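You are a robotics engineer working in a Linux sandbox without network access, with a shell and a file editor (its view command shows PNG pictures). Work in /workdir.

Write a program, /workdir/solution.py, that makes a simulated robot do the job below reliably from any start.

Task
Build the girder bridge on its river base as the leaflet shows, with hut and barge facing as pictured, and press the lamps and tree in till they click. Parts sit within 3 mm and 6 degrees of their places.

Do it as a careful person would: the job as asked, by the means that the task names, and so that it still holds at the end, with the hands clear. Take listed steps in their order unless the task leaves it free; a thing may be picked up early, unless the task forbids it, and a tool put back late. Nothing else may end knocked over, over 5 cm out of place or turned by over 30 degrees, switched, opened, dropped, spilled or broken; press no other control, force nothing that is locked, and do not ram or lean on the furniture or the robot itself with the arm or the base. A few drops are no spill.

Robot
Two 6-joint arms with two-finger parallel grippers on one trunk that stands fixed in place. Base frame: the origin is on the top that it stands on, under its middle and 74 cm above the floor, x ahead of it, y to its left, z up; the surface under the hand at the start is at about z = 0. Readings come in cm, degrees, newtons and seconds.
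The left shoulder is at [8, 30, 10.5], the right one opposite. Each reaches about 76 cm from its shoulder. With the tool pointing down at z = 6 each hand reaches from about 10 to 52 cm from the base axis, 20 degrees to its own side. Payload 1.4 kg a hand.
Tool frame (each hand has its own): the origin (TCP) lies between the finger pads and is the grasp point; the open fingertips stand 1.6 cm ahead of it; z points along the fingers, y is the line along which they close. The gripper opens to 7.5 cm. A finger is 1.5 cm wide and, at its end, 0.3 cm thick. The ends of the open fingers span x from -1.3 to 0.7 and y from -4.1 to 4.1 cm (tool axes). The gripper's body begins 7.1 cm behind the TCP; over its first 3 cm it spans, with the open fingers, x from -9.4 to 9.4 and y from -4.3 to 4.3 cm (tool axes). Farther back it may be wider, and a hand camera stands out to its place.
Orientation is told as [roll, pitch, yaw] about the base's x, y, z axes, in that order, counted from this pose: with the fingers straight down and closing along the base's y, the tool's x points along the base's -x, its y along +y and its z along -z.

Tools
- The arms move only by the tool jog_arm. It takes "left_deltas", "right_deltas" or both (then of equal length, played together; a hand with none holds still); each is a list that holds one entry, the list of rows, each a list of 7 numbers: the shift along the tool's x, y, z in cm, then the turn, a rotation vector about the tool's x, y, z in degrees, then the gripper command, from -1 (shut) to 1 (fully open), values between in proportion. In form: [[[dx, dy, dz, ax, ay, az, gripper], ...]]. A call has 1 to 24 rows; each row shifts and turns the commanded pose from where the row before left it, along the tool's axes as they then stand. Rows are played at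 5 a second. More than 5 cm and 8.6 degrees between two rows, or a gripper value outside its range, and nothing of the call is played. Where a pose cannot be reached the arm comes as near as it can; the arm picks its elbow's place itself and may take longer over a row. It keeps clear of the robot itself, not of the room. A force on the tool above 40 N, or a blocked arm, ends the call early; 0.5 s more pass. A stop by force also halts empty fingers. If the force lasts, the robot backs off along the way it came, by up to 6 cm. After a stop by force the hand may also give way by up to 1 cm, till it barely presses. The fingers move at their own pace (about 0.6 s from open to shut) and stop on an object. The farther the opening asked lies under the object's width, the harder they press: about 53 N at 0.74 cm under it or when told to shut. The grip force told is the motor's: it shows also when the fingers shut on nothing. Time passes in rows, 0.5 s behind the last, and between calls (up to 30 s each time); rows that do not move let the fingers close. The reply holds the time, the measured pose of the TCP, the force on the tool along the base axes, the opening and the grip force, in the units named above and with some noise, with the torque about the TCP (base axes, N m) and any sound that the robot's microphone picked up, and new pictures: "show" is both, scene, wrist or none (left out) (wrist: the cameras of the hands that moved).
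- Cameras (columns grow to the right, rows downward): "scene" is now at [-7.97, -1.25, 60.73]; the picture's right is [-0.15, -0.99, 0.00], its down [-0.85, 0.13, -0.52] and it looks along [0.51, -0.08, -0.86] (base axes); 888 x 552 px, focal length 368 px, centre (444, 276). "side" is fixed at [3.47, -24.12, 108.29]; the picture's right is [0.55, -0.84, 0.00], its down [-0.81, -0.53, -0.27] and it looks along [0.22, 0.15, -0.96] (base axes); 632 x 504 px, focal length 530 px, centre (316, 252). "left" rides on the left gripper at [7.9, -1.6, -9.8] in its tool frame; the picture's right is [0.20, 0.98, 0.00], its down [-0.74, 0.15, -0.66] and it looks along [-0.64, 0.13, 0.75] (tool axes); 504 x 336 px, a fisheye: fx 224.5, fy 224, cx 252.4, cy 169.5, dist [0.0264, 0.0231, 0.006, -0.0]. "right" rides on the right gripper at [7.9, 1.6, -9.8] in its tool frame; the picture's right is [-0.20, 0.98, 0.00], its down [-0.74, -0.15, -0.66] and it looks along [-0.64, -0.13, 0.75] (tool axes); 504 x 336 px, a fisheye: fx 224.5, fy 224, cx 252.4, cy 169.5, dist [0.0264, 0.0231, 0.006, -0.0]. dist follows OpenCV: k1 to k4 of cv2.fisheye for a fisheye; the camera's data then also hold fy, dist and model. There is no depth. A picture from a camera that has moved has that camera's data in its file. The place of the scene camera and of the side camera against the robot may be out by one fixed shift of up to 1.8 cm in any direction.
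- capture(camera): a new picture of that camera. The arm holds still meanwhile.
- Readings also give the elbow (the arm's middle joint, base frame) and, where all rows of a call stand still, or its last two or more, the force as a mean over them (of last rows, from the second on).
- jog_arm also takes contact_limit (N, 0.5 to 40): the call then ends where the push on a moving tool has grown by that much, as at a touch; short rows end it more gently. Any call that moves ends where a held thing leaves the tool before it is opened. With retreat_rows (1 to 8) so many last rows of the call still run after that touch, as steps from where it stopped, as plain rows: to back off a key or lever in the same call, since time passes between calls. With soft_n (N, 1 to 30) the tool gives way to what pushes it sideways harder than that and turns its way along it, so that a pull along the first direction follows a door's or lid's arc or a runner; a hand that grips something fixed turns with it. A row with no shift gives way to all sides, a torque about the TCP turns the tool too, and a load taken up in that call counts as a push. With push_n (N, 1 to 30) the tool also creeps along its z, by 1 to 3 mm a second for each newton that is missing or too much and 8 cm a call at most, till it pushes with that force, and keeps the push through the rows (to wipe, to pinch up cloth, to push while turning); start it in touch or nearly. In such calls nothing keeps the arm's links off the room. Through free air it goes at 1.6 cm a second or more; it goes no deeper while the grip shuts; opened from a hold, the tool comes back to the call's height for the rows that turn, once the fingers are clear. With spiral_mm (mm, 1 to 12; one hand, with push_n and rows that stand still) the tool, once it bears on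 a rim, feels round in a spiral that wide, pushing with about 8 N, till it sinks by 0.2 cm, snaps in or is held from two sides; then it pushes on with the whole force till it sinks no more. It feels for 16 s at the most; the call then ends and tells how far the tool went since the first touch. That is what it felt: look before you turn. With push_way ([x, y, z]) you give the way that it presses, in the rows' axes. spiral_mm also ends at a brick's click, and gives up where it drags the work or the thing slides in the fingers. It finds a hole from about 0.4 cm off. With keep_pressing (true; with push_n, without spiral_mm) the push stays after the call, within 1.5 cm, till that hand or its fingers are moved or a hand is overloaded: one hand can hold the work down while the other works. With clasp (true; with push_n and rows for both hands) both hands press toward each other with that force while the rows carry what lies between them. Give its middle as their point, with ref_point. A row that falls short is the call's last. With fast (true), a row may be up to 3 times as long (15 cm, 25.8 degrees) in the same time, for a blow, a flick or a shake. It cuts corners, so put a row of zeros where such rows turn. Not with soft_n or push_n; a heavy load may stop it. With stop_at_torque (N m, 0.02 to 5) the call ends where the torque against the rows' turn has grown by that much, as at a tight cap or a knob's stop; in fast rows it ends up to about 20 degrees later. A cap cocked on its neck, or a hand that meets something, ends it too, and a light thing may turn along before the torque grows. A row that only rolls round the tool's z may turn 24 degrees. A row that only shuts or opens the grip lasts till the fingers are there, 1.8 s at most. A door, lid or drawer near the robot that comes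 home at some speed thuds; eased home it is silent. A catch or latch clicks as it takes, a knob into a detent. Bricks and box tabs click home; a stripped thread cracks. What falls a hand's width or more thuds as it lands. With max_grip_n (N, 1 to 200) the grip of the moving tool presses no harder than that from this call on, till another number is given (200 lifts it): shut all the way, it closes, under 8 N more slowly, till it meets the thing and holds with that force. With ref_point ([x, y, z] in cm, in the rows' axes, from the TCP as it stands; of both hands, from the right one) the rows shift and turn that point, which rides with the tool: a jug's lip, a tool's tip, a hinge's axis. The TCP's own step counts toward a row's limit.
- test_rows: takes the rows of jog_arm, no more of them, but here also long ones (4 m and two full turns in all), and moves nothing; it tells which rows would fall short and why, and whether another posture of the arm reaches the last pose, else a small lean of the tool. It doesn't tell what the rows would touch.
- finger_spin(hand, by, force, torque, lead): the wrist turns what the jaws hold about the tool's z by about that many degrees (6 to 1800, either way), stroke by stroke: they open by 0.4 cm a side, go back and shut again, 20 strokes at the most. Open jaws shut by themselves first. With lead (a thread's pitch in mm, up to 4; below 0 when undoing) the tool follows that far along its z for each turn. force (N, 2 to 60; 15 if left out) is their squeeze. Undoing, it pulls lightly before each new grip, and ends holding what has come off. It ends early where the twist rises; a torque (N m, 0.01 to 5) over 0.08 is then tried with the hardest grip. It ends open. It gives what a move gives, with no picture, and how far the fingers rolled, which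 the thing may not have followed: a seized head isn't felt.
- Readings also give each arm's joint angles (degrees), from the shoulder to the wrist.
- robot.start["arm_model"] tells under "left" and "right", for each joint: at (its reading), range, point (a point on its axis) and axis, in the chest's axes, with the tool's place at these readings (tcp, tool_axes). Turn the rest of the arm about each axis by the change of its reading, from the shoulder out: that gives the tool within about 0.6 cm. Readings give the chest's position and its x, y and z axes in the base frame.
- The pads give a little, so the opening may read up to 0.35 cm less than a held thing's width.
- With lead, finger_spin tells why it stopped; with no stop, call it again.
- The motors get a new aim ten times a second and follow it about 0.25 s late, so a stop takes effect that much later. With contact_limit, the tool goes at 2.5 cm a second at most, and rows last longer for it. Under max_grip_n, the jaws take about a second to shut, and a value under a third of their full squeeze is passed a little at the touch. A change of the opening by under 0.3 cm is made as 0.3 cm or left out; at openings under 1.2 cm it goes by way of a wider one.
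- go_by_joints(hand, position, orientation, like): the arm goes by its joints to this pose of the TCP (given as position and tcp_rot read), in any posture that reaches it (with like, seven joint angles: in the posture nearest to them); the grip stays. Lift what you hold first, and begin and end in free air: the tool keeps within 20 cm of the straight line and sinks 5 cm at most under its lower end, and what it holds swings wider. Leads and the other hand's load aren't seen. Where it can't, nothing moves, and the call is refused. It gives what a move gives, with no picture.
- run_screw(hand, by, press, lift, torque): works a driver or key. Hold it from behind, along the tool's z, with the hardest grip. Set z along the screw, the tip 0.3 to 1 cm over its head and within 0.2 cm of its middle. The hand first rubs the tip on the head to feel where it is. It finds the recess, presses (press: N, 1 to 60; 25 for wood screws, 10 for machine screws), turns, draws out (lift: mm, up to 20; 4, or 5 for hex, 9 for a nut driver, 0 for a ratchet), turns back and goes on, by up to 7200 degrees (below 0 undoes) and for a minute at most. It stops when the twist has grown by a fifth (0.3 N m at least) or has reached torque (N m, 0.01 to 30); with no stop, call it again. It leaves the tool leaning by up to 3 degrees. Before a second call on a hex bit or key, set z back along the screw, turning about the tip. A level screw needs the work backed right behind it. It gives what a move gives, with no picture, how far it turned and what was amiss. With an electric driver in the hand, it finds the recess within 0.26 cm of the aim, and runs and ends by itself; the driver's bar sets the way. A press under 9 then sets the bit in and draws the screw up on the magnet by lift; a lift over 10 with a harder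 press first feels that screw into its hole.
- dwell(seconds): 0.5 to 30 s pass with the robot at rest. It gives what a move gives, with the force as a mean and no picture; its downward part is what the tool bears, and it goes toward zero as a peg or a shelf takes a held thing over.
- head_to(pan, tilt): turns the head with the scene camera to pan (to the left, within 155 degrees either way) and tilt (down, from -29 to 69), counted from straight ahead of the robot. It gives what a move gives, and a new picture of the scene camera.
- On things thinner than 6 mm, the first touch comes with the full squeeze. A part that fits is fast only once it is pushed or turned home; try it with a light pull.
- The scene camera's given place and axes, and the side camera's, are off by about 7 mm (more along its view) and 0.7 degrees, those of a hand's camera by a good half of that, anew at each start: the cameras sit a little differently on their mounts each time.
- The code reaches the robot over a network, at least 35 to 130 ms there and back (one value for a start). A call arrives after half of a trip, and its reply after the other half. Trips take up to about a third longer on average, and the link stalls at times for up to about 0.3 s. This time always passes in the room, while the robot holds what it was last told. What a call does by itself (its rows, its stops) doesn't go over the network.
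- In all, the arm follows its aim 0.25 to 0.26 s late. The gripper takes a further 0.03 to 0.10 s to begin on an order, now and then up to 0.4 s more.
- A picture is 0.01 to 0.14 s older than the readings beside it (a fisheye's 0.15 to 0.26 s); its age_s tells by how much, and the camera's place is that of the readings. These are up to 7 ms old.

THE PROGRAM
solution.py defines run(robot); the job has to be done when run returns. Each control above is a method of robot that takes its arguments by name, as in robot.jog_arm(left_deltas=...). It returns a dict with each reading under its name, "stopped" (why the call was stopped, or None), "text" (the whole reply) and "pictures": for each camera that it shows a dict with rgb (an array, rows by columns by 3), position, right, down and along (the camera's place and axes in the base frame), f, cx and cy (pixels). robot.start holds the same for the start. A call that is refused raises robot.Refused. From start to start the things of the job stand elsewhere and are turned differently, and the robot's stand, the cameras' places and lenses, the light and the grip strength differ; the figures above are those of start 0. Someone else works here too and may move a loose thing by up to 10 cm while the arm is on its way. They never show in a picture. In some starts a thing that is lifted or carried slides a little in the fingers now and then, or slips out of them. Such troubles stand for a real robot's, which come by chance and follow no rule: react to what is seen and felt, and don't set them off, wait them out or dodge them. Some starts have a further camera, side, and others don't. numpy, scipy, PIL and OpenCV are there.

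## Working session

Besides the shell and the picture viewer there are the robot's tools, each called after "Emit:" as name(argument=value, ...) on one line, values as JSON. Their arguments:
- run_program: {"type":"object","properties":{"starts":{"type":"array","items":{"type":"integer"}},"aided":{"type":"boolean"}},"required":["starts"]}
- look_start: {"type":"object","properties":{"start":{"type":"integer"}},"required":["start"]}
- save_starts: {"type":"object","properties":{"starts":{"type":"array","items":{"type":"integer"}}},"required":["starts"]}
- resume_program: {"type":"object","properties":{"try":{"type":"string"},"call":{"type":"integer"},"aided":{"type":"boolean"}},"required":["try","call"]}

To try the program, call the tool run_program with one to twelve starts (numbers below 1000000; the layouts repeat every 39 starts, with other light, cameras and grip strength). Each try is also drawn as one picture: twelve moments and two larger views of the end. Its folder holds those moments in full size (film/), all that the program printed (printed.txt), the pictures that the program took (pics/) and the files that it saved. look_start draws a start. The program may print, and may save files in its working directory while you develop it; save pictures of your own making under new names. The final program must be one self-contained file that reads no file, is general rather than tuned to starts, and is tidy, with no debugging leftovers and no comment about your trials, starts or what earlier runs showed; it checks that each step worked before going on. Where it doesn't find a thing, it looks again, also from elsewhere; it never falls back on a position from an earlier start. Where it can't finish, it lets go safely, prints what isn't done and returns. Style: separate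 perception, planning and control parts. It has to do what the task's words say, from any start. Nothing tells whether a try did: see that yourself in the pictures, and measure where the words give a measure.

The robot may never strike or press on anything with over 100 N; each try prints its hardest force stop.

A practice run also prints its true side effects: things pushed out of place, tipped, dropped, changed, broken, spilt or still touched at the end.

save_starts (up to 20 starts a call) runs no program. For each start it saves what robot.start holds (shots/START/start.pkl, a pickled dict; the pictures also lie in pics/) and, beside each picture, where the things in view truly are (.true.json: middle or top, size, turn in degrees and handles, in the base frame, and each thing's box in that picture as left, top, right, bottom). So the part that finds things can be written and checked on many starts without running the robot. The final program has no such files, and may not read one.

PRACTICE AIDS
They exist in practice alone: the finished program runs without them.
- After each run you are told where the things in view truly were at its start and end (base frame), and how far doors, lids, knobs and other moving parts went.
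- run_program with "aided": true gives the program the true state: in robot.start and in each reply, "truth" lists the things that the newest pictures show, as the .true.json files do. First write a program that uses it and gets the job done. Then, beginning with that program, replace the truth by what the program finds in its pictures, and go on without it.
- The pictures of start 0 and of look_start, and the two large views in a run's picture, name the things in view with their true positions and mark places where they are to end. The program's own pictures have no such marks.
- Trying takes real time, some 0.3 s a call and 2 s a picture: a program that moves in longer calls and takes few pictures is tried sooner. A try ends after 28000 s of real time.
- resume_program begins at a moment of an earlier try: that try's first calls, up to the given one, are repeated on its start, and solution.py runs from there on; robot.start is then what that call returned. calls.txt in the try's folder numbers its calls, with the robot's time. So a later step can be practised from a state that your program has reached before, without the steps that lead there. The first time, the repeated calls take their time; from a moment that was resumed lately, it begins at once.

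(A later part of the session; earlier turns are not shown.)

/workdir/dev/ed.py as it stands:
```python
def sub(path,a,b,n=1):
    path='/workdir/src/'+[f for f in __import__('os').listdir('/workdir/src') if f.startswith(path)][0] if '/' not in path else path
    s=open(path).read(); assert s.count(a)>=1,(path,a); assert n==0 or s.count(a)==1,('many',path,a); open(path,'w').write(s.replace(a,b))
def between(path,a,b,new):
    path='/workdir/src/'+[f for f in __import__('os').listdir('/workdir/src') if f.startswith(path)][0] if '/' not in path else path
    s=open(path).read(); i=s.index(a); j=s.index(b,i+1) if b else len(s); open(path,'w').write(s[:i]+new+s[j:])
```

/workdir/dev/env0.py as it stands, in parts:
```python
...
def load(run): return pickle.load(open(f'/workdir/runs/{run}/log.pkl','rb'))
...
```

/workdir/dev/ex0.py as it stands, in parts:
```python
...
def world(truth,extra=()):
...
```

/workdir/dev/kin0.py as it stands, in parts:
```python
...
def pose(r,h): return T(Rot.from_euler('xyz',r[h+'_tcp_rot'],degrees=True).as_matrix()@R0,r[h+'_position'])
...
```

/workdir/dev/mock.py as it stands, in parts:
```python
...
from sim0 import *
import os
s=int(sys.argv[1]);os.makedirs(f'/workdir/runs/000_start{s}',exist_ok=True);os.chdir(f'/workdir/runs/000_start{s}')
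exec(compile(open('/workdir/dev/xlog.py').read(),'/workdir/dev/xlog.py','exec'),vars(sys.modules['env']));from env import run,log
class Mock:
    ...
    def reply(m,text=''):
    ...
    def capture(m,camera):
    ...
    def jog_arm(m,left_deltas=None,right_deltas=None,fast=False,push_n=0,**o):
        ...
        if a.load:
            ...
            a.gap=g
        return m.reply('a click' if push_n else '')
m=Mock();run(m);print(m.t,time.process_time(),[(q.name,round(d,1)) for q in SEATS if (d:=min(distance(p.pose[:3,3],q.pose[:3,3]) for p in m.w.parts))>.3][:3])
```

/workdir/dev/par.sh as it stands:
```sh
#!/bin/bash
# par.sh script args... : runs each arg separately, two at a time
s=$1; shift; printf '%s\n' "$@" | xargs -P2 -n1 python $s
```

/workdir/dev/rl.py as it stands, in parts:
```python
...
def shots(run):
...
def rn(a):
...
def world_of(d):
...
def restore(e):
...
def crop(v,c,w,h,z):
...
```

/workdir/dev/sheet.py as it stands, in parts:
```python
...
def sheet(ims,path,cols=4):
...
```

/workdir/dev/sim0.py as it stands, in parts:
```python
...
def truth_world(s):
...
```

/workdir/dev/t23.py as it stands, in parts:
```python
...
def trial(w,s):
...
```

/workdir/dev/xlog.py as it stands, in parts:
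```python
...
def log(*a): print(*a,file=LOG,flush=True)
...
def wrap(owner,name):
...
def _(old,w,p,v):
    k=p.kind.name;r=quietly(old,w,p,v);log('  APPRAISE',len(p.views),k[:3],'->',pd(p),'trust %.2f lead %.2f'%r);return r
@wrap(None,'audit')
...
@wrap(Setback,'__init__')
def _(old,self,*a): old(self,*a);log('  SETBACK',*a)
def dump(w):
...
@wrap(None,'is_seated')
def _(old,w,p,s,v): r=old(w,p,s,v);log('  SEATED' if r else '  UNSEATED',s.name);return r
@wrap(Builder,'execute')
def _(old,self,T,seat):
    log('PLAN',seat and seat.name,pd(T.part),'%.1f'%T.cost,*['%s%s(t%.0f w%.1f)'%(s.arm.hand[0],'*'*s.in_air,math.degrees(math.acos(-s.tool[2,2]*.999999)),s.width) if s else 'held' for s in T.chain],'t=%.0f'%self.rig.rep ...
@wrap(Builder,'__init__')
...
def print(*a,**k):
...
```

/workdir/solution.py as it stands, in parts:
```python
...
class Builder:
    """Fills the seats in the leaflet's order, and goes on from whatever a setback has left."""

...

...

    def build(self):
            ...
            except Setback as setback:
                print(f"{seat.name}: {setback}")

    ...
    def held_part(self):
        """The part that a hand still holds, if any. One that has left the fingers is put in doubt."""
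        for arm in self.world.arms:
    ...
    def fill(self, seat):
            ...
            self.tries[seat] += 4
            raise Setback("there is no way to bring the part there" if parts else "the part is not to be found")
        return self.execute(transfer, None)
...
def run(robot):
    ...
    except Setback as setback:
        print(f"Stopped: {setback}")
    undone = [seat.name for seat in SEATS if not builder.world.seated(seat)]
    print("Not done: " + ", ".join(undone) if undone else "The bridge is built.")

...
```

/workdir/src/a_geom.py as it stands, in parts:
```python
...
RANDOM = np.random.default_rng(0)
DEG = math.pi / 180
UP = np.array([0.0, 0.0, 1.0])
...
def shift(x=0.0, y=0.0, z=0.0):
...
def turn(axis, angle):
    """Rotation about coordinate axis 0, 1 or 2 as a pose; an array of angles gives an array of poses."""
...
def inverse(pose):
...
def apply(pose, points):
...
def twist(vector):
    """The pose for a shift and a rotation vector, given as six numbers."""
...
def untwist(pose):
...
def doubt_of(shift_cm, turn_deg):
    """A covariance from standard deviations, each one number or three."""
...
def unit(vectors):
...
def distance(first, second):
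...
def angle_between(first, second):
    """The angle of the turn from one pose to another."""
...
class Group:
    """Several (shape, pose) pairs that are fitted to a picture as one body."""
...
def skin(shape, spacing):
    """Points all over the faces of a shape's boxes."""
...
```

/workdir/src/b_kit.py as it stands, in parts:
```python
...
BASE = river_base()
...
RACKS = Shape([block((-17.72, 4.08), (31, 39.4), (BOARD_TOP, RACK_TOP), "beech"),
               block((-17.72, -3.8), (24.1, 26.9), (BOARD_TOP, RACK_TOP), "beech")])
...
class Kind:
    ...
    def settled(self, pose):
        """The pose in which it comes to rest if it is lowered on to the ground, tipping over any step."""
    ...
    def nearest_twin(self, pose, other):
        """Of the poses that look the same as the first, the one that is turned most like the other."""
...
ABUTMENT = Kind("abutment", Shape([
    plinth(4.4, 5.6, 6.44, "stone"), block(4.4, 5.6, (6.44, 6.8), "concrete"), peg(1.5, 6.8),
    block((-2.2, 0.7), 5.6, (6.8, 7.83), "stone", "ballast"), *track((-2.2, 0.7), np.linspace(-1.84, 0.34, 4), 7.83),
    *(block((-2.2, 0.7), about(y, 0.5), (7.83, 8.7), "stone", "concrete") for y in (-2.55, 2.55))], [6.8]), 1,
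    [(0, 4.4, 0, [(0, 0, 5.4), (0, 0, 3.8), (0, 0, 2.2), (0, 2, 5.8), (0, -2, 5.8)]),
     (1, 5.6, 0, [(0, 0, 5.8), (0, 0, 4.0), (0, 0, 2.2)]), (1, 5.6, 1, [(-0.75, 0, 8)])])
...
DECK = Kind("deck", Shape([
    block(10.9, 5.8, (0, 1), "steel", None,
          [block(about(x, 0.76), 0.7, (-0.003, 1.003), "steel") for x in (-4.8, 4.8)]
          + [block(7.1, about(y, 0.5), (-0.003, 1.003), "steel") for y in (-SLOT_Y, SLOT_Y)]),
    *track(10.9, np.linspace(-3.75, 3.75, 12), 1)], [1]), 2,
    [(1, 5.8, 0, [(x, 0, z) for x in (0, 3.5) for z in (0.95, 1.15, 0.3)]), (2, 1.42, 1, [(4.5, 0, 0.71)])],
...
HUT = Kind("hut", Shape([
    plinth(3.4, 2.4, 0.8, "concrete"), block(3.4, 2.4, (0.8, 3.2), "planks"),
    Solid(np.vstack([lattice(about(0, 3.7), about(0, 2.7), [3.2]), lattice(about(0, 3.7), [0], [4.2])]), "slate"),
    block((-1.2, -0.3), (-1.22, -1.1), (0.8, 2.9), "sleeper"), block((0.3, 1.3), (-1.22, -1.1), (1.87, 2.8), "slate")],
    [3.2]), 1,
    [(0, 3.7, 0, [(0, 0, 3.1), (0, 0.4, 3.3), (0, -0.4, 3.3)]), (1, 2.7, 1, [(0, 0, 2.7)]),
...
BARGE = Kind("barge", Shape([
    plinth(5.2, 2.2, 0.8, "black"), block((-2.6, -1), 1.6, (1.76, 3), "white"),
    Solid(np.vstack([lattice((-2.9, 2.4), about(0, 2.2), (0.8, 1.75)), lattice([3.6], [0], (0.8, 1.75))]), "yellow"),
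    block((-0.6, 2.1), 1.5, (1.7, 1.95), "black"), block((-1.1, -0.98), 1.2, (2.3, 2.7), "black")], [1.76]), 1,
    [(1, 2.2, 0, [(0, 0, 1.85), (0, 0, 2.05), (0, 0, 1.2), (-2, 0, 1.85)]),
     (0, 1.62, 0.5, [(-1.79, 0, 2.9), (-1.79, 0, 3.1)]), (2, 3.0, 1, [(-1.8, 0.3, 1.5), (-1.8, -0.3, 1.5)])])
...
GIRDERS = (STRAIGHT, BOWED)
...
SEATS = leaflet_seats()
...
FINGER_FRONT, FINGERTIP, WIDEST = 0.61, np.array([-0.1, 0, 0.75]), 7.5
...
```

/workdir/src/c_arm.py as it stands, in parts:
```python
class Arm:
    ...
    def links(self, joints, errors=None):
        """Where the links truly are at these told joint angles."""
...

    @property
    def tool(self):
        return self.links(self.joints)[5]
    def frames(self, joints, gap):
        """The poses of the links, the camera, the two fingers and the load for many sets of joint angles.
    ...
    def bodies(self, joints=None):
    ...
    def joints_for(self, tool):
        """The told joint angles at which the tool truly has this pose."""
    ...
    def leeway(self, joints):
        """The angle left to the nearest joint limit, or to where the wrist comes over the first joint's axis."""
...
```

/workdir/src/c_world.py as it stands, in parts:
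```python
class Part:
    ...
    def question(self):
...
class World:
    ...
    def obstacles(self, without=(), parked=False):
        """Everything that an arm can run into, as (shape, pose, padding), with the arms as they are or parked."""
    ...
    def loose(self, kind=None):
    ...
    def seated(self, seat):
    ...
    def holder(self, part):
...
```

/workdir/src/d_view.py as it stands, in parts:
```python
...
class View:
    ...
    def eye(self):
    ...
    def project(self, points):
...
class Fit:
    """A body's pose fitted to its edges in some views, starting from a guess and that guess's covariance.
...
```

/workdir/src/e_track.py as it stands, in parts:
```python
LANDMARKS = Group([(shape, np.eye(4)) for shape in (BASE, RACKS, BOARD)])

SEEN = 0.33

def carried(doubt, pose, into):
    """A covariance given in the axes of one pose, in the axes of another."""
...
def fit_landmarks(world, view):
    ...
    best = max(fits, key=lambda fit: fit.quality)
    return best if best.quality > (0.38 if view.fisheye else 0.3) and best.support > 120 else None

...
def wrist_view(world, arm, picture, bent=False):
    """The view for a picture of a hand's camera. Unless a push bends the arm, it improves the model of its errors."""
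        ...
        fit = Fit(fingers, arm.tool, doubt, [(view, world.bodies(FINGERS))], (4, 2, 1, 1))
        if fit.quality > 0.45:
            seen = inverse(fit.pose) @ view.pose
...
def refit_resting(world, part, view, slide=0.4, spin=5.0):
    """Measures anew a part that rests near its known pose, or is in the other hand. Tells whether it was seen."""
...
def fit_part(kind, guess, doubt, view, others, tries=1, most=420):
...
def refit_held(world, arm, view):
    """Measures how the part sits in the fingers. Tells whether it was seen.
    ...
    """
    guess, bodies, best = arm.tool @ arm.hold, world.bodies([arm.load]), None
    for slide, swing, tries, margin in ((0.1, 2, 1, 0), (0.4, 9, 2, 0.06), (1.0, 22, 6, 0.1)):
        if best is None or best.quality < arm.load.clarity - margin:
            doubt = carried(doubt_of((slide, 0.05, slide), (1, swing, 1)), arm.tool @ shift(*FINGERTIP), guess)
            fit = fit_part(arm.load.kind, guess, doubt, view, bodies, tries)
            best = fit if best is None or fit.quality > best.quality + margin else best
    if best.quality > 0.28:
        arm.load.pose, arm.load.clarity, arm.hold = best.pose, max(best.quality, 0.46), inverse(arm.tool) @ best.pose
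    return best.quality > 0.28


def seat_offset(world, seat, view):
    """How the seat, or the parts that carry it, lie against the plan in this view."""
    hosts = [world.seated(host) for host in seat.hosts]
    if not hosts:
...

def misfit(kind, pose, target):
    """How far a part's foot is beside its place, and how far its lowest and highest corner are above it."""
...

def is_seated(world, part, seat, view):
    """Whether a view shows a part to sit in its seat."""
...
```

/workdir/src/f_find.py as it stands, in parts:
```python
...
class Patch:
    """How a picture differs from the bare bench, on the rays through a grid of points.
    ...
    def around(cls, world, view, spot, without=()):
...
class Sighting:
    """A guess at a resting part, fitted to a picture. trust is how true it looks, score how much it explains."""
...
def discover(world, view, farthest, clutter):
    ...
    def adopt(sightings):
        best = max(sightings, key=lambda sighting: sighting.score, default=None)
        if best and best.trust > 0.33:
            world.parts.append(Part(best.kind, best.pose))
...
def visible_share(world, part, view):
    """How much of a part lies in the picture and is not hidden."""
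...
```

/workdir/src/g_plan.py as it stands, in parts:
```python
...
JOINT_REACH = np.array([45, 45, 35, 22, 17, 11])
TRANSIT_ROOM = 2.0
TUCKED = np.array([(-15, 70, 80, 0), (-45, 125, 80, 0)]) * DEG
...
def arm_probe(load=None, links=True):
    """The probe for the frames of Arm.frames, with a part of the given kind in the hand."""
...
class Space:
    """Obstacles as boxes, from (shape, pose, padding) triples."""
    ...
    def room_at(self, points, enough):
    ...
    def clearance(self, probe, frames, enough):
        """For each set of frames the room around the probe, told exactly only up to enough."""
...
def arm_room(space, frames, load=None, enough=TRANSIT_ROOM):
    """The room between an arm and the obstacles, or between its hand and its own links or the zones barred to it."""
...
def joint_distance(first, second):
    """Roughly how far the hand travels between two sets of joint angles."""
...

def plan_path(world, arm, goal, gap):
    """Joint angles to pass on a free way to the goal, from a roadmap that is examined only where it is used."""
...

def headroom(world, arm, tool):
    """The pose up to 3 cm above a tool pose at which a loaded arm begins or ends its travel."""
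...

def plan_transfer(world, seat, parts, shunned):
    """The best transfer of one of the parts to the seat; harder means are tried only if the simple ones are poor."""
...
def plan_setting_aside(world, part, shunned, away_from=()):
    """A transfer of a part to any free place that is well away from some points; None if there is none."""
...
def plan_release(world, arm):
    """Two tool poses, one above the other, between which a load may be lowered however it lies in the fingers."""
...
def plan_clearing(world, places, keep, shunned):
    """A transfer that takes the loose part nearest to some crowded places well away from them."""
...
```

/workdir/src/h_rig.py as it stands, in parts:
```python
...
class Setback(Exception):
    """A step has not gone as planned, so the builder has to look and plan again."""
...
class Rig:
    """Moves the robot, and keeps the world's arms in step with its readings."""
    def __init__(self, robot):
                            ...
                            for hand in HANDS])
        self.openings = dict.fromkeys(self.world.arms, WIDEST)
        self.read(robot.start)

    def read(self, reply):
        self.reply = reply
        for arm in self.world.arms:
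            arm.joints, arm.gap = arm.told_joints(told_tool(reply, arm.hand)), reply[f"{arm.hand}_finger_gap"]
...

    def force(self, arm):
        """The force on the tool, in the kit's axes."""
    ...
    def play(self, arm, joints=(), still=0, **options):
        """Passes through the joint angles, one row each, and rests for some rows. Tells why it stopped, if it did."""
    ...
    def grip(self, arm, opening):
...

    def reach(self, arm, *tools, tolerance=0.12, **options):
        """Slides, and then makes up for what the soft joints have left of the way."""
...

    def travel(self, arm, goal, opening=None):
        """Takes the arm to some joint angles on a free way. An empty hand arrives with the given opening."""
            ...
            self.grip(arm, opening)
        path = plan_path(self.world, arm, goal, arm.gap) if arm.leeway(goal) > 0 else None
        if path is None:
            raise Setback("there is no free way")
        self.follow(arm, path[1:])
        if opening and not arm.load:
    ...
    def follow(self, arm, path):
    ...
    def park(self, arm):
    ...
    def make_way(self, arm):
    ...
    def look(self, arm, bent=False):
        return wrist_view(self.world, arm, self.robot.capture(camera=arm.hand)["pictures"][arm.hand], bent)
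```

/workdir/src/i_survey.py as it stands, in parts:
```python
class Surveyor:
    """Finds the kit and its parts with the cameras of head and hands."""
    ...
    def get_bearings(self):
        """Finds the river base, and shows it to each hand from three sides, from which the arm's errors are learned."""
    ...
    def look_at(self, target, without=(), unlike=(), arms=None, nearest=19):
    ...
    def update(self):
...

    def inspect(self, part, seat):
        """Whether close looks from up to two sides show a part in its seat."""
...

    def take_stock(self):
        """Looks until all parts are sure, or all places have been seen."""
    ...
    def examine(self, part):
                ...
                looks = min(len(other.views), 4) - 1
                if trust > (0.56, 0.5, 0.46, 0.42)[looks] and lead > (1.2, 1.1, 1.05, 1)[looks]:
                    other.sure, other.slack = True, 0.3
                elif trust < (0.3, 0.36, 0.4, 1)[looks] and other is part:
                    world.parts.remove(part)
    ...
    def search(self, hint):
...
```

```bash
cd /workdir/dev && cat > t45.py <<'E'
import t23,env
from sim0 import *
old=t23.plan_path;N=[]
def pp(w,arm,goal,gap):
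    p=old(w,arm,goal,gap)
    if p is None:
        sp=Space(w.obstacles([arm,arm.load]));ld=arm.load and arm.load.kind;E=np.array([arm.joints,goal]);F=arm.frames(E,gap)
        print(sys.argv[1],ld and ld.name,'room',arm_room(sp,F,ld).round(1),'space',sp.clearance(arm_probe(ld),F,2).round(1),'noload',arm_room(sp,F).round(1),'lee',(arm.leeway(E)/DEG).round(),(E/DEG).round().tolist(),'again',[old(w,arm,goal,gap) is not None for _ in range(2)])
        pickle.dump((dict(stand=w.stand,head=w.head,wary=w.wary,parts=[(p.kind.name,p.pose,p.sure,p.slack,p.seat and p.seat.name) for p in w.parts],
      arms=[dict(told_mount=a.told_mount,joints=a.joints,gap=a.gap,hold=a.hold,load=w.parts.index(a.load) if a.load in w.parts else None) for a in w.arms]),w.arms.index(arm),goal,gap),open(f'/tmp/np_{sys.argv[1]}_{len(N)}.pkl','wb'));N.append(1)
    return p
t23.plan_path=pp;t23.print=lambda *a,**k:0
s=int(sys.argv[1]);t23.trial(truth_world(s),s)
E
./par.sh t45.py 6 7 10 16 17 20 25 26 37 35 2>&1 | cut -c1-250 | sed 's/\.0//g'
```

```text
7 hut room [0.8 1.8] space [0.8 1.8] noload [0.8 2. ] lee [17. 45.] [[9, 51, 47, 57, 32, 49], [-20, -15, 128, 29, -12, -16]] again [False, False]
6 bowed girder room [ 2.  -0.7] space [ 2.  -0.7] noload [2. 2.] lee [20.  6.] [[1, -7, 119, 68, -30, -89], [-32, 46, 36, 78, 24, 55]] again [False, False]
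6 None room [1.4 0.3] space [1.4 0.3] noload [1.4 0.3] lee [ 4. 16.] [[-38, 42, 38, 84, 14, 50], [6, -5, 135, 72, 7, -36]] again [True, True]
10 abutment room [0.2 2. ] space [0.2 2. ] noload [1.2 2. ] lee [64.  7.] [[14, 24, 94, 24, 15, 20], [25, -3, 129, 81, -45, 55]] again [True, False]
10 lamp room [2. 2.] space [2. 2.] noload [2. 2.] lee [12.  9.] [[1, 15, 99, 76, -0, 1], [-57, 41, 56, 79, -9, 108]] again [True, True]
16 hut room [1.7 2. ] space [1.7 2. ] noload [1.7 2. ] lee [61.  4.] [[27, 28, 91, 14, 12, 12], [-82, 17, 112, 84, -24, 34]] again [False, False]
17 None room [1.  0.3] space [1.  0.3] noload [1.  0.3] lee [22. 20.] [[-2, 16, 99, 66, -30, -92], [-28, 51, 50, 49, 8, 13]] again [False, False]
20 abutment room [2. 1.] space [2. 1.] noload [2. 2.] lee [60.  3.] [[-2, 26, 90, 25, 12, 14], [54, 58, 33, 62, 31, 47]] again [False, False]
20 bowed girder room [ 2.  -0.7] space [ 2.  -0.7] noload [2. 2.] lee [13.  5.] [[12, -4, 116, 75, 29, 104], [-39, 47, 35, 78, 24, 46]] again [True, False]
25 bowed girder room [ 2.  -0.7] space [ 2.  -0.7] noload [2. 2.] lee [13.  5.] [[12, -4, 116, 75, 29, 104], [-39, 47, 35, 78, 24, 46]] again [False, True]
37 None room [1.1 1. ] space [1.1 1. ] noload [1.1 1. ] lee [17. 17.] [[38, 46, 47, 58, -31, -44], [-4, 45, 47, 57, 4, 7]] again [True, True]
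37 bowed girder room [ 2.  -0.7] space [ 2.  -0.7] noload [2. 2.] lee [13.  5.] [[12, -4, 116, 75, 29, 104], [-39, 47, 35, 78, 24, 46]] again [True, True]
26 None room [1.4 0.3] space [1.4 0.3] noload [1.4 0.3] lee [13. 13.] [[1, 37, 68, 75, -0, 1], [-32, 60, 43, 27, -7, -7]] again [False, False]
26 hut room [2. 2.] space [2. 2.] noload [2. 2.] lee [26. 30.] [[25, 49, 56, 26, 11, 10], [-50, -27, 145, 12, 0, -1]] again [True, False]
35 None room [2.  0.7] space [2.  0.7] noload [2.  0.7] lee [12. 21.] [[0, 26, 78, 76, -30, 90], [-13, 54, 51, 52, 46, 60]] again [False, True]
35 deck room [0.5 0.9] space [0.5 0.9] noload [0.5 2. ] lee [20.  2.] [[-13, 54, 50, 53, 46, 60], [-4, 28, 72, 86, -50, -97]] again [True, False]
```

```bash
cd /workdir/dev && cp ../src/g_plan.py /tmp/g_plan_roadmap.py && cat > t46.py <<'E'
from rl import *
tot=0
for f in sorted(glob.glob('/tmp/np_*.pkl')):
    d,i,goal,gap=pickle.load(open(f,'rb'));w=world_of(d);r=[];t=time.time()
    for _ in range(3):
        p=plan_path(w,w.arms[i],goal,gap);r.append('X' if p is None else '%d/%.0f'%(len(p),joint_distance(p[1:],p[:-1]).sum()))
    print(f[8:-4],'%.0f'%joint_distance(w.arms[i].joints,goal),*r,'%.1fs'%((time.time()-t)/3),end=' | ')
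E
cat > e6.py <<'E'
from ed import *
between('g_','def plan_path','def headroom','''class Way:
    """Seeks a free way for an arm to some joint angles, by growing routes from both ends until two meet.

    The room wanted around the arm grows with the distance from the ends; the longer it takes, the less is asked for.
    """

    ATTEMPTS = 500

    def __init__(self, world, arm, goal):
        self.arm, self.ends, self.space = arm, np.array([arm.joints, goal]), Space(world.obstacles([arm, arm.load]))
        self.end_room, self.strictness = self._room(self.ends), 1.0

    def find(self):
        """The joint angles to pass, or None."""
        trees, route = [[[end]] for end in self.ends], [self.ends[0]]
        for attempt in range(self.ATTEMPTS):
            side, self.strictness = attempt % 2, max(1 - attempt / 250, 0.45)
            if attempt:
                route = self._grow(trees[side], self._aim(trees[side], attempt))
            other = route and self._grow(trees[1 - side], route[-1])
            if other and np.allclose(other[-1], route[-1]):
                return self._shorten((route + other[-2::-1])[::1 - 2 * side])
        return None

    def _room(self, joints):
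        return arm_room(self.space, self.arm.frames(joints, self.arm.gap), self.arm.load and self.arm.load.kind)

    def _free_share(self, start, end):
        """How much of a straight way can be gone."""
        shares = (1 - np.cos(np.linspace(0, math.pi, int(joint_distance(start, end) / 1.8) + 5))) / 2
        joints = start + shares[1:, None] * (end - start)
        wanted = (np.minimum(self.end_room, 0.7 * self.strictness * self.end_room) - 0.05
                  + 0.1 * self.strictness ** 1.5 * joint_distance(joints[:, None], self.ends))
        free = self._room(joints) > np.minimum(wanted.min(axis=1), 0.99 * self.strictness * TRANSIT_ROOM)
        free &= self.arm.leeway(joints) > min(self.arm.leeway(self.ends).min() - DEG, 0)
        return shares[np.cumprod(free).sum()]

    def _aim(self, tree, attempt):
        """Random joint angles: above the tree's root, drawn in between the two ends, or near any of its tips."""
        arm, boldness = self.arm, min(attempt / 60, 1)
        if attempt % 6 in (1, 2):
            rise = RANDOM.uniform(4, 14) * (UP + RANDOM.normal(0, 0.15 + 0.8 * boldness, 3))
            aim = arm.joints_for(shift(*rise) @ arm.links(tree[0][0])[5])
        elif attempt % 6 in (3, 4):
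            aim = self.ends[0] + RANDOM.uniform() * (self.ends[1] - self.ends[0]) + RANDOM.normal(0, boldness / 2, 6)
            aim[1:5] += RANDOM.uniform(0.2, 1) * (RANDOM.choice(TUCKED) - aim[1:5])
        else:
            aim = np.full(6, np.nan)
        if not np.isfinite(aim).all():
            aim = tree[RANDOM.integers(len(tree))][-1] + RANDOM.normal(0, 5, 6) / JOINT_REACH
        return np.clip(aim, arm.low + 3 * DEG, arm.high - 3 * DEG)

    def _grow(self, tree, aim):
        """Adds to a tree the route that gets nearest to the aim, and gives it; None if it gets nowhere."""
        route = tree[joint_distance(np.array([route[-1] for route in tree]), aim).argmin()]
        share = self._free_share(route[-1], aim)
        if share < 1 and share * joint_distance(route[-1], aim) < 1:
            return None
        tree.append(route + [aim if share == 1 else route[-1] + 0.8 * share * (aim - route[-1])])
        return tree[-1]

    def _shorten(self, route):
        path, here = [], 0
        while here < len(route) - 1:
            here = next(there for there in range(len(route) - 1, here, -1)
                        if there == here + 1 or self._free_share(route[here], route[there]) == 1)
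            path.append(route[here])
        return path


''')
sub('h_','''        path = plan_path(self.world, arm, goal, arm.gap) if''','''        path = Way(self.world, arm, goal).find() if''')
sub('h_','self.follow(arm, path[1:])','self.follow(arm, path)')
open('sim0.py','a').write('''def plan_path(w,arm,goal,gap):
    arm.gap=gap;p=Way(w,arm,goal).find();return p and np.array([arm.joints,*p])
''')
E
python e6.py; python t46.py
```

```text
10_0 43 4/75 4/72 5/108 0.1s | 10_1 60 4/82 3/91 3/118 0.1s | 16_0 92 4/125 4/120 4/125 0.4s | 17_0 51 4/80 4/82 4/90 0.1s | 20_0 63 3/138 3/103 4/184 0.1s | 20_1 76 4/89 4/84 4/95 0.2s | 25_0 76 4/92 3/90 4/96 0.5s | 26_0 39 4/75 4/122 4/93 0.3s | 26_1 101 4/131 4/122 4/137 0.4s | 35_0 39 4/156 4/52 5/73 0.2s | 35_1 50 4/103 5/86 5/77 0.1s | 37_0 36 3/106 3/91 3/71 0.1s | 37_1 76 4/122 3/116 4/152 0.6s | 6_0 78 4/89 6/93 4/98 0.5s | 6_1 80 4/91 3/87 4/93 0.1s | 7_0 78 4/116 5/97 4/100 0.1s | 
```

```bash
cd /workdir/dev && cat > ../src/j_hand.py <<'E'
class Handler:
    """Takes parts up and puts them down, and checks each move in the picture of the hand's camera."""

    DITHER = [(0, 0), (0, 0), (0.16, 0.16), (-0.16, -0.16), (0.16, -0.16), (-0.16, 0.16)]

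    def __init__(self, rig):
        self.rig, self.world = rig, rig.world

    def take(self, part, stance, giving=None):
        """Grips a part and lifts it, or, with the stance of a giving arm, takes it over in the air."""
        rig, arm = self.rig, stance.arm
        if not giving:
            rig.make_way(arm)
        rig.travel(arm, arm.joints_for(shift(*stance.away) @ stance.tool), stance.gap)
        above = arm.tool
        try:
            self.close_on(part, stance)
            if not giving:
                self.lift(arm, headroom(self.world, arm, shift(z=part.kind.lift) @ arm.tool))
        except Setback:
            arm.load = None
            if not giving:
                part.question()
            rig.grip(arm, stance.gap)
            rig.slide(arm, above)
            raise
        if giving:
            self.let_go(giving)
            rig.park(giving.arm)
        refit_held(self.world, arm, rig.look(arm))

    def close_on(self, part, stance):
        rig, arm = self.rig, stance.arm

        def measured_tool(slide, spin):
            if not refit_resting(self.world, part, rig.look(arm), slide, spin) and not stance.in_air:
                raise Setback(f"the {part.kind.name} is not where it was")
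            return part.kind.nearest_twin(part.pose, stance.rest) @ stance.reach

        tool = measured_tool(0.45, 5)
        rig.reach(arm, shift(*0.8 * stance.away) @ tool, tool, tolerance=0.3)
        tool = measured_tool(0.2, 2)
        rig.reach(arm, tool, tolerance=0.17)
        rig.grip(arm, 0)
        if not -0.45 < arm.gap - stance.width < 0.3:
            raise Setback(f"the fingers have not closed well on the {part.kind.name}")
        miss = untwist(inverse(tool) @ arm.tool) * (1, 0, 1, 0, 1, 0)
        arm.load, arm.hold, part.clarity = part, inverse(stance.grasp @ twist(miss)), 0.62

    def lift(self, arm, tool):
        if self.rig.slide(arm, shift(z=1) @ arm.tool, tool, pace=0.5, contact_limit=15):
            raise Setback(f"the {arm.load.kind.name} does not come up")

    def carry(self, stance, rise):
        """Brings the load to where it is to be left, or so far above. Gives the pose in which it is to be left."""
        rig, arm = self.rig, stance.arm
        wanted = stance.tool @ inverse(stance.grasp)

        def require_planned_grasp():
            slid = stance.grasp @ arm.hold
            tip = apply(stance.grasp, FINGERTIP)
            if distance(apply(slid, tip), tip) > 0.55 or angle_between(slid, np.eye(4)) > 8 * DEG:
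                raise Setback(f"the {arm.load.kind.name} has slid in the fingers")

        require_planned_grasp()
        rig.make_way(arm)
        tool = shift(z=rise) @ wanted @ inverse(arm.hold)
        rig.travel(arm, arm.joints_for(headroom(self.world, arm, tool) if rise else tool))
        if not refit_held(self.world, arm, rig.look(arm)) and not stance.in_air:
            raise Setback(f"the {arm.load.kind.name} is not clearly seen in the hand")
        require_planned_grasp()
        return wanted

    def put(self, stance, seat=None):
        """Leaves the load on the ground, in a slot or in its seat."""
        rig, arm = self.rig, stance.arm
        part = arm.load
        wanted = self.carry(stance, part.kind.lift)
        above = arm.tool
        try:
            if seat or part.kind in GIRDERS:
                self.insert(arm, wanted, seat)
            else:
                tool = wanted @ inverse(arm.hold)
                rig.slide(arm, shift(z=0.8) @ tool, still=0)
                rig.slide(arm, shift(z=-0.15) @ tool, pace=0.25)
        except Setback:
            if arm.gap > 0.12:
                self.lift(arm, above)
            raise
        part.pose, part.clarity = stance.rest, 0.0
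        self.let_go(stance)

    def let_go(self, stance):
        stance.arm.load = None
        self.rig.grip(stance.arm, stance.gap)
        self.rig.slide(stance.arm, shift(*stance.away) @ stance.arm.tool, pace=0.7)

    def release(self, arm):
        """Lowers the load by feel on to free ground, however it lies in the fingers, and lets it go."""
        rig, part, tools = self.rig, arm.load, plan_release(self.world, arm)
        if tools is None:
            raise Setback(f"there is no room to put the {part.kind.name} down")
        rig.make_way(arm)
        rig.travel(arm, arm.joints_for(tools[0]))
        rig.slide(arm, tools[1], pace=0.3, contact_limit=9)
        arm.load, part.pose = None, part.kind.settled(part.pose)
        part.question()
        rig.grip(arm, WIDEST)
        rig.slide(arm, tools[0])

    def insert(self, arm, wanted, seat):
        """Lines the load up over its socket and pushes it home. If it lands on the rim, it is lifted to try again."""
        rig, part, kind = self.rig, arm.load, arm.load.kind

        def measure(bent=False):
            view = rig.look(arm, bent)
            if not refit_held(self.world, arm, view):
                raise Setback(f"the {kind.name} is not clearly seen in the hand")
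            target = seat_offset(self.world, seat, wanted, view) @ wanted
            return kind.nearest_twin(target, part.pose) if kind.round else target

        def tool_at(height, aside=(0, 0)):
            return shift(*aside, height) @ target @ inverse(arm.hold)

        target, hover, rig.clicked = wanted, kind.lift - 0.8, False
        rig.slide(arm, tool_at(hover + 0.4), still=0)
        for aside in self.DITHER:
            for _ in range(4):
                rig.slide(arm, tool_at(hover, aside), pace=0.4)
                target = measure()
                if misfit(kind, part.pose, shift(*aside) @ target)[0] < 0.11:
                    break
            for depth in (0.15, 0.3, 0.4):
                rig.slide(arm, tool_at(-depth, aside), pace=0.25)
                if kind.round and rig.clicked:
                    return rig.ease(arm)
                target, aside = measure(True), (0, 0)
                beside, lowest, highest = misfit(kind, part.pose, target)
                if lowest > 0.5:
                    break
                if kind.round:
                    if rig.press(arm):
                        return None
                elif beside < 0.25 and highest < 0.28:
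                    return highest > 0.1 and rig.slide(arm, shift(z=-0.2) @ arm.tool, pace=0.15, still=0)
            self.lift(arm, shift(z=hover + depth) @ arm.tool)
        raise Setback(f"the {kind.name} does not go in")
E
cat > ../src/k_build.py <<'E'
class Builder:
    """Fills the seats in the leaflet's order, and goes on from whatever a setback has left."""

    TRIES_PER_SEAT, TIME_LIMIT = 12, 6000

    def __init__(self, robot):
        self.rig = Rig(robot)
        self.world, self.surveyor, self.handler = self.rig.world, Surveyor(self.rig), Handler(self.rig)
        self.shunned, self.tries, self.unseen = [], dict.fromkeys(SEATS, 0), 0

    def build(self):
        self.surveyor.get_bearings()
        self.fill_seats()
        self.surveyor.review()
        self.fill_seats()

    def fill_seats(self):
        while (seat := self.next_seat()) and self.rig.reply["time_s"] < self.TIME_LIMIT:
            self.tries[seat] += 1
            try:
                self.fill(seat)
            except Setback as setback:
                print(f"{seat.name}: {setback}")

    def next_seat(self):
        return next((seat for seat in SEATS if not self.world.seated(seat) and self.tries[seat] < self.TRIES_PER_SEAT
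                     and all(self.world.seated(host) for host in seat.hosts)), None)

    def held_part(self):
        """The part that a hand still holds, if any. One that has left the fingers is put in doubt."""
        for arm in self.world.arms:
            if arm.load:
                part, arm.load = arm.load, None
                self.rig.play(arm, still=2)
                if arm.gap > 0.12:
                    arm.load = part
                    self.unseen = 0 if refit_held(self.world, arm, self.rig.look(arm)) else self.unseen + 1
                    return part
                part.pose = part.kind.settled(part.pose)
                part.question()
        self.unseen = 0
        return None

    def fill(self, seat):
        """Brings a part to the seat, or does what has to be done first."""
        world, held = self.world, self.held_part()
        if held:
            return self.go_on_with(held, seat)
        self.surveyor.update()
        parts = world.loose(seat.kind)
        for part in in_the_way(world, seat):
            if part not in parts:
                return self.execute(plan_setting_aside(world, part, self.shunned, [seat.pose[:3, 3]]))
            if lies_at(part.kind, part.pose, seat.pose, 0.6) and not part.kind.round and self.surveyor.inspect(part, seat):
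                return part.settle_in(seat)
            parts = [part]
        transfer = plan_transfer(world, seat, parts, self.shunned)
        if transfer:
            return self.execute(transfer, seat)
        self.tries[seat] += 1 if parts else 3
        if not parts:
            raise Setback("the part is not to be found")
        crowded = [seat.pose[:3, 3], *(part.centre for part in parts)]
        return self.execute(plan_clearing(world, crowded, parts, self.shunned))

    def go_on_with(self, held, seat):
        """Brings a part that is in a hand to the seat if it can, or else puts it down."""
        if self.unseen < 2:
            transfer = held.kind is seat.kind and plan_transfer(self.world, seat, [held], self.shunned)
            if transfer:
                return self.execute(transfer, seat)
            transfer = plan_setting_aside(self.world, held, self.shunned)
            if transfer:
                return self.execute(transfer)
        return self.handler.release(self.world.holder(held))

    def execute(self, transfer, seat=None):
        if not transfer:
            raise Setback("there is no way to bring the part there")
        part, giving = transfer.part, None
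        for number, stance in enumerate(transfer.chain):
            try:
                if number % 2 == 0:
                    if stance:
                        self.handler.take(part, stance, giving)
                    giving = None
                elif stance.in_air:
                    self.handler.carry(stance, 0)
                    giving = stance
                else:
                    final = seat if stance is transfer.chain[-1] else None
                    self.handler.put(stance, final)
                    self.confirm(part, final, self.rig.look(stance.arm))
            except Setback:
                self.shunned.append((stance.arm, stance.tool))
                raise

    def confirm(self, part, seat, view):
        """Checks that a part that has been let go rests where it should. Lamps and tree have clicked by now."""
        if seat and (part.kind.round or self.surveyor.inspect(part, seat, view)):
            part.settle_in(seat)
        elif seat or not refit_resting(self.world, part, view):
            part.question()
            raise Setback(f"the {part.kind.name} does not rest where it was put")

    def withdraw(self):
        """Puts down what is still in a hand, and parks both arms."""
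        for _ in range(3):
            try:
                held = self.held_part()
                if held:
                    self.handler.release(self.world.holder(held))
                return self.rig.make_way(None)
            except Setback as setback:
                print(f"withdrawing: {setback}")


def run(robot):
    builder = Builder(robot)
    try:
        builder.build()
    except Setback as setback:
        print(f"Stopped: {setback}")
    builder.withdraw()
    undone = [seat.name for seat in SEATS if not builder.world.seated(seat)]
    print("Not done: " + ", ".join(undone) if undone else "The bridge is built.")
E
cat > e7.py <<'E'
from ed import *
sub('c_w','''    @property
    def centre''','''    def settle_in(self, seat):
        self.pose, self.seat, self.slack = seat.pose, seat, 0.05

    @property
    def centre''')
between('h_','    def reach','    def travel','''    def reach(self, arm, *tools, tolerance):
        """Slides, and then makes up for what the soft joints have left of the way."""
        for way in (tools, tools[-1:], tools[-1:]):
            if distance(arm.tool[:3, 3], tools[-1][:3, 3]) > tolerance:
                stopped = self.slide(arm, *way, pace=0.8)
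                if stopped:
                    raise Setback(stopped)

    def press(self, arm):
        """Presses the load straight down, harder and harder. Tells whether it clicked."""
        for newtons in (15, 22, 30):
            if not self.clicked:
                self.play(arm, still=12, push_n=newtons, push_way=(-arm.tool[2, :3]).tolist())
        self.ease(arm)
        return self.clicked

    def ease(self, arm):
        """Takes back a downward push."""
        self.play(arm, still=3)
        for _ in range(5):
            if self.force(arm)[2] > 5:
                self.slide(arm, shift(z=0.025 * self.force(arm)[2]) @ arm.tool, pace=0.25, still=3)

''')
sub('h_','''        self.openings = dict.fromkeys(self.world.arms, WIDEST)
''','''        self.openings, self.clicked = dict.fromkeys(self.world.arms, WIDEST), False
''')
sub('h_','''        self.reply = reply
''','''        self.reply = self.listen(reply)
''')
sub('h_','''    def force(self''','''    def listen(self, reply):
        self.clicked |= bool(re.search("heard:.*(snap|click)", reply.get("text", "")))
        return reply

    def force(self''')
sub('h_','''        return wrist_view(self.world, arm, self.robot.capture(camera=arm.hand)["pictures"][arm.hand], bent)''','''        reply = self.listen(self.robot.capture(camera=arm.hand))
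        return wrist_view(self.world, arm, reply["pictures"][arm.hand], bent)''')
sub('a_','import os\n','import os\nimport re\n')
between('i_','    def inspect','    def take_stock','''    def inspect(self, part, seat, view=None):
        """A view that shows a part in its seat: the given one, or a close one from one of three sides; else None."""
        eyes = []
        for number in range(4):
            if number:
                view = self.look_at(apply(seat.pose, seat.kind.shape.centre), [part], eyes, nearest=17)
            if view and is_seated(self.world, part, seat, view):
                return view
            eyes += [view.eye] if view else []
        return None

    def review(self):
        """Puts in doubt those of the uppermost loose-fitting parts that are no longer seen in their seats."""
        view = None
        for part in filter(None, (self.world.seated(seat) for seat in SEATS if seat.kind in (*GIRDERS, BARGE, HUT))):
            still_good = view and distance(view.eye, part.centre) < 27 and visible_share(self.world, part, view) > 0.6
            view = self.inspect(part, part.seat, view if still_good else None)
            if not view:
                part.question()

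''')
between('e_','def seat_offset','def misfit','''def seat_offset(world, seat, pose, view):
    """How what carries a part in this pose, in a seat or else in the rack, lies against the plan in this view."""
    hosts = [world.seated(host) for host in seat.hosts] if seat else []
    members = [(host.kind.shape, host.pose) for host in hosts] or [(BASE if seat else RACKS, np.eye(4))]
    carriers, guess = Group([(shape, inverse(pose) @ place) for shape, place in members]), view.kit @ pose
    doubt = carried(view.doubt, view.pose, guess) + doubt_of((0.08, 0.08, 0.03), (0.2, 0.2, 0.8))
    fit = Fit(carriers, guess, doubt, [(view, world.bodies(hosts or [members[0][0]]))], (1.5, 1, 1))
    return fit.pose @ inverse(pose) if fit.quality > 0.42 and fit.support > 40 else view.kit


''')
between('e_','def is_seated',None,'''def lies_at(kind, pose, target, tolerance):
    return (distance(apply(pose, kind.shape.centre), apply(target, kind.shape.centre)) < tolerance
            and angle_between(kind.nearest_twin(pose, target), target) < 6 * DEG)


def is_seated(world, part, seat, view):
    """Whether a view shows a part to sit in its seat, and not the wrong way round."""
    kind, target = part.kind, seat_offset(world, seat, seat.pose, view) @ seat.pose
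    fit = fit_part(kind, target, doubt_of(0.2, 2.5), view, world.bodies([part]), 2)
    if fit.quality < SEEN or not lies_at(kind, fit.pose, target, 0.28):
        return False
    if len(kind.symmetries) > 1:
        return True
    patch = Patch.around(world, view, apply(target, kind.shape.centre), [part])
    right, wrong = (Sighting(patch, kind, pose, 0.4).score for pose in (fit.pose, target @ turn(2, math.pi)))
    return wrong < 1.1 * right
''')
sub('e_','SEEN = 0.33','SEEN = 0.35')
sub('e_','(0.38 if view.fisheye else 0.3)','(0.44 if view.fisheye else 0.36)')
sub('e_','fit.quality > 0.45:','fit.quality > 0.5:')
between('e_','    guess, bodies, best = arm.tool @ arm.hold','def seat_offset','''    guess, bodies, best = arm.tool @ arm.hold, world.bodies([arm.load]), None
    for slide, swing, tries, margin in ((0.1, (1, 2, 1), 1, 0), (0.4, (1, 9, 1), 2, 0.06), (1.0, (1, 22, 1), 5, 0.1),
                                        (0.4, (5, 12, 15), 3, 0.12)):
        if best is None or best.quality < arm.load.clarity - margin:
            doubt = carried(doubt_of((slide, 0.05, slide), swing), arm.tool @ shift(*FINGERTIP), guess)
            fit = fit_part(arm.load.kind, guess, doubt, view, bodies, tries)
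            best = fit if best is None or fit.quality > best.quality + margin else best
    seen = best.quality > SEEN - 0.03
    if seen:
        arm.load.pose, arm.load.clarity, arm.hold = best.pose, max(best.quality, 0.5), inverse(arm.tool) @ best.pose
    return seen


''')
sub('g_','def plan_transfer','''def in_the_way(world, seat):
    """The loose parts that lie in or on a seat."""
    space = Space([(seat.kind.shape, shift(z=rise) @ seat.pose, 0.0) for rise in (0, seat.kind.lift)])
    return [part for part in world.loose()
            if space.room_at(apply(part.pose, skin(part.kind.shape, 1.0)), 1).min() < 0.4]


def plan_transfer''')
sub('/workdir/dev/xlog.py','def _(old,self,T,seat):\n','def _(old,self,T,seat=None):\n    if not T: return old(self,T,seat)\n')
sub('/workdir/dev/xlog.py',"def _(old,self,*a): old(self,*a);log('  SETBACK',*a)","""def _(old,self,*a): old(self,*a);log('  SETBACK',*a);STATE['sb']=STATE.get('sb',0)+1
@wrap(Builder,'next_seat')
def _(old,self):
    if STATE.get('sb',0)>24 or self.rig.reply['time_s']>2100: raise RuntimeError('cap')
    return old(self)""")
sub('/workdir/dev/xlog.py',"def _(old,w,p,s,v): r=old(w,p,s,v);","def _(old,w,p,s,v): r=old(w,p,s,v);")
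sub('/workdir/dev/mock.py',"'a click'","'heard: snap'")
E
python e7.py; cat > t47.py <<'E'
"""quality stats on logged runs with the present metric"""
from rl import *
import env
Q={}
old=Fit.__init__
for r in sys.argv[1:]:
    L=shots(rn(r));n=0
    for i,e in enumerate(L[:300]):
        if 'world' not in e: continue
        w,v=restore(e)
        if i%12==0:
            v.doubt=doubt_of(.2,.3);f=Fit(LANDMARKS,np.eye(4),carried(2*v.doubt,v.pose,np.eye(4)),[(v,w.bodies([s for s,_ in LANDMARKS.members]))],(3,1.7,1,1),most=520)
            if f.support>120: Q.setdefault('land' if v.fisheye else 'head',[]).append(f.quality)
            f=Fit(LANDMARKS,shift(2,3,0)@turn(2,.1),carried(2*v.doubt,v.pose,np.eye(4)),[(v,w.bodies([s for s,_ in LANDMARKS.members]))],(3,1.7,1,1),most=520)
            if f.support>120: Q.setdefault('badland',[]).append(f.quality)
        w,v=restore(e)
        if not v.fisheye or i%3: continue
        for p in w.parts:
            if p.seat and len(p.kind.symmetries)==1 and distance(v.eye,p.centre)<27 and visible_share(w,p,v)>.6 and not(p.kind is ABUTMENT and any(q.kind is DECK and q.seat for q in w.parts)):
                T=v.kit@p.pose;patch=Patch.around(w,v,p.centre,[p]);a,b=(Sighting(patch,p.kind,P,.4).score for P in(T,T@turn(2,math.pi)));Q.setdefault(p.kind.name,[]).append(b/a)
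for k,q in Q.items(): print(k,len(q),np.percentile(q,[0,10,50,90,100]).round(2))
E
./par.sh t47.py 10_13 10_21
```

```text
head 6 [0.61 0.61 0.62 0.65 0.65]
badland 13 [0.11 0.12 0.17 0.22 0.22]
land 17 [0.56 0.61 0.63 0.69 0.74]
abutment 5 [0.33 0.36 0.54 0.85 0.92]
head 4 [0.59 0.6  0.63 0.68 0.71]
badland 23 [0.1  0.11 0.15 0.19 0.29]
land 19 [0.34 0.44 0.62 0.71 0.76]
abutment 3 [0.01 0.09 0.42 0.48 0.5 ]
barge 1 [0.36 0.36 0.36 0.36 0.36]
hut 23 [0.84 0.94 0.98 1.   1.06]
```

```bash
cd /workdir/runs && grep "APPRAISE.*-> hut" 009*/log.txt 010*/log.txt | sed 's/_start/_/; s/\/log.txt://; s/APPRAISE//; s/\[.*\]//' | awk '{printf "%s %s %s %s/%s; ", $1,$2,$6,$8,$10}'; cd ../dev; cat > t48.py <<'E'
from rl import *
ims=[]
for r in ('10_13','10_0'):
    L=shots(rn(r));last=None
    for i,e in enumerate(L):
        if 'world' not in e: continue
        w,v=restore(e);p=next((p for p in w.parts if p.kind is HUT and p.sure and not w.holder(p)),None)
        if p and v.fisheye and distance(v.eye,p.centre)<30 and visible_share(w,p,v)>.8:
            d=unit(apply(inverse(p.pose),v.eye)-HUT.shape.centre)
            if abs(d[1])>.45 and (last is None or d@last<.95):
                last=d;T=v.kit@p.pose;patch=Patch.around(w,v,p.centre,[p]);a,b=(Sighting(patch,p.kind,P,.6) for P in(T,T@turn(2,math.pi)))
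                im,off=crop(v,v.project(p.centre),84,84,3);ims.append(lab(im,'%.1f %.0f q%.2f/%.2f r%.2f'%(d[1],distance(v.eye,p.centre),a.quality,b.quality,b.score/a.score)))
sheet(ims[::max(1,len(ims)//12)][:12],'/workdir/v/a.png',6)
E
python t48.py
```

```text
009_10 1 t3 0.43/1.08; 009_10 2 t8 0.54/1.06; 009_10 3 t7 0.48/1.10; 009_15 1 t87 0.56/1.05; 009_15 2 t0 0.17/1.08; 009_15 1 t6 0.17/1.01; 009_15 1 t2 0.00/0.00; 009_15 1 t88 0.03/0.32; 009_15 1 t102 0.08/0.50; 009_15 1 t88 0.31/1.16; 009_15 2 t91 0.17/1.18; 009_15 1 t90 0.00/0.00; 009_15 1 t86 0.00/0.00; 009_15 1 t120 0.04/0.03; 009_15 1 t7 0.22/1.11; 009_17 1 t1 0.60/1.28; 009_23 1 t89 0.67/1.82; 009_5 1 t1 0.69/1.29; 009_6 1 t85 0.42/1.00; 009_6 2 t88 0.56/1.43; 010_0 1 t1 0.53/1.58; 010_0 2 t2 0.56/1.24; 010_13 1 t2 0.58/1.19; 010_13 2 t2 0.54/1.20; 010_21 1 t8 0.33/1.02; 010_21 2 t1 0.45/1.01; 010_21 3 t1 0.47/1.00; 010_21 4 t1 0.48/1.15; 010_5 1 t2 0.75/1.03; 010_5 2 t1 0.71/1.37; 
```

View /workdir/v/a.png

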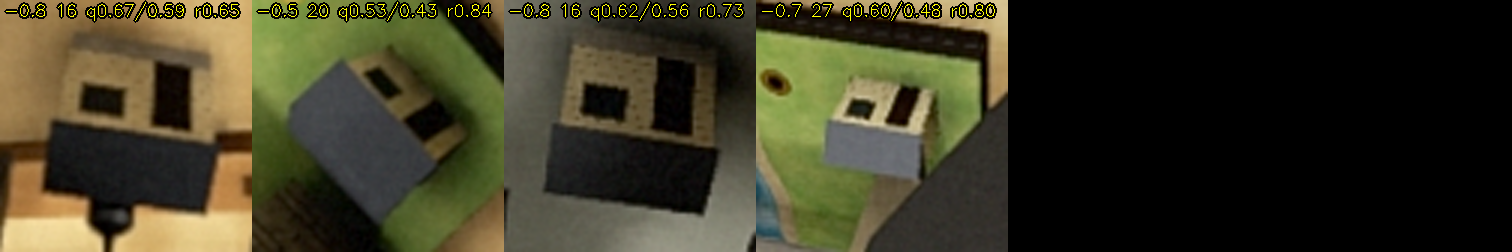

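```bash
cd /workdir/dev && cat > e8.py <<'E'
from ed import *
sub('e_','return wrong < 1.1 * right','return wrong < 0.94 * right')
sub('e_','and not the wrong way round','and the right way round')
sub('e_','(0.44 if view.fisheye else 0.36)','0.42')
sub('i_','''else None."""
        eyes = []
''','''else None.

        The hut is looked at from the front, as it looks the same either way round from above and from its gables.
        """
        centre = apply(seat.pose, seat.kind.shape.centre)
        eyes = list(centre + [(0, 0, 1), (0, 1, 1), (0, -1, 1), (1, 0, 1)]) if seat.kind is HUT else []
''')
sub('i_','self.look_at(apply(seat.pose, seat.kind.shape.centre), [part], eyes, nearest=17)','self.look_at(centre, [part], eyes, nearest=17)')
sub('i_','(0.56, 0.5, 0.46, 0.42)','(0.59, 0.53, 0.49, 0.45)')
sub('i_','(0.3, 0.36, 0.4, 1)','(0.33, 0.39, 0.43, 1)')
sub('f_','best.trust > 0.33','best.trust > 0.37')
E
python e8.py; time (python mock.py 21 > /tmp/o & python mock.py 6; wait); cat /tmp/o; python ev.py 0_21 0_6
```

```text
The bridge is built.
985.8 154.264903297 [('rear left straight girder', 0.3), ('front left straight girder', 0.3), ('rear right straight girder', 0.3)]
The bridge is built.
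996.200000000001 155.043535027 [('rear left straight girder', 0.4), ('front left straight girder', 0.3), ('rear right straight girder', 0.3)]
== 0_21
  survey:  [1p0 2p0 x41]
  left footing:  [163p22 164p22 x12]
  right footing:  [212p30 213p30 x11]
  left abutment:  [260p38 261p38 x14]
  right abutment:  [313p46 314p46 x35]
  left pier:  [423p64 424p64 x13]
  right pier:  [473p72 474p72 x13]
  left deck:  [523p80 524p80 x15]
  middle deck:  [577p88 578p88 x14]
  right deck:  [628p96 629p96 x14]
  rear left sg:  [679p104 680p104 x14]
  front left sg:  [737p112 738p112 x17]; UNSEATED front left sg [789p119]
  rear right sg:  [804p121 805p121 x24]
  front right sg:  [881p133 882p133 x23]
  rear middle bg:  [962p145 963p145 x14]
  front middle bg:  [1013p153 1014p153 x13]
  barge:  [1073p161 1074p161 x14]
  hut:  [1128p169 1129p169 x20]; UNSEATED hut [1178p176 1189p177]
  left lamp:  [1205p179 1206p179 x15]; heard: snap [1243p185]
  right lamp:  [1254p187 1255p187 x16]; heard: snap [1293p193]
  tree:  [1304p195 1305p195 x25]; heard: snap [1344p201]; cpu 155 pics 205 [1400p205]
== 0_6
  survey:  [1p0 2p0 x33]
  left footing:  [139p17 140p17 x14]
  right footing:  [192p25 193p25 x13]
  left abutment:  [244p33 245p33 x13]
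  right abutment:  [296p41 297p41 x14]
  left pier:  [349p49 350p49 x14]
  right pier:  [400p57 401p57 x13]
  left deck:  [450p65 451p65 x15]
  middle deck:  [502p73 503p73 x13]
  right deck:  [552p81 553p81 x13]
  rear left sg:  [602p89 603p89 x14]
  front left sg:  [655p97 656p97 x17]; UNSEATED front left sg [700p104]
  rear right sg:  [715p106 716p106 x26]
  front right sg:  [792p118 793p118 x26]; UNSEATED front right sg [860p129]
  rear middle bg:  [875p131 876p131 x15]
  front middle bg:  [927p139 928p139 x13]
  barge:  [987p147 988p147 x13]
  hut:  [1039p155 1040p155 x45]; UNSEATED hut [1147p172 1158p173 x3]
  left lamp:  [1183p176 1184p176 x14]; heard: snap [1220p182]
  right lamp:  [1231p184 1232p184 x15]; heard: snap [1269p190]
  tree:  [1280p192 1281p192 x26]; heard: snap [1319p198]; UNSEATED hut [1372p202]; cpu 154 pics 203 [1385p203]
real	2m41.669s
user	5m7.090s
sys	0m2.567s
```

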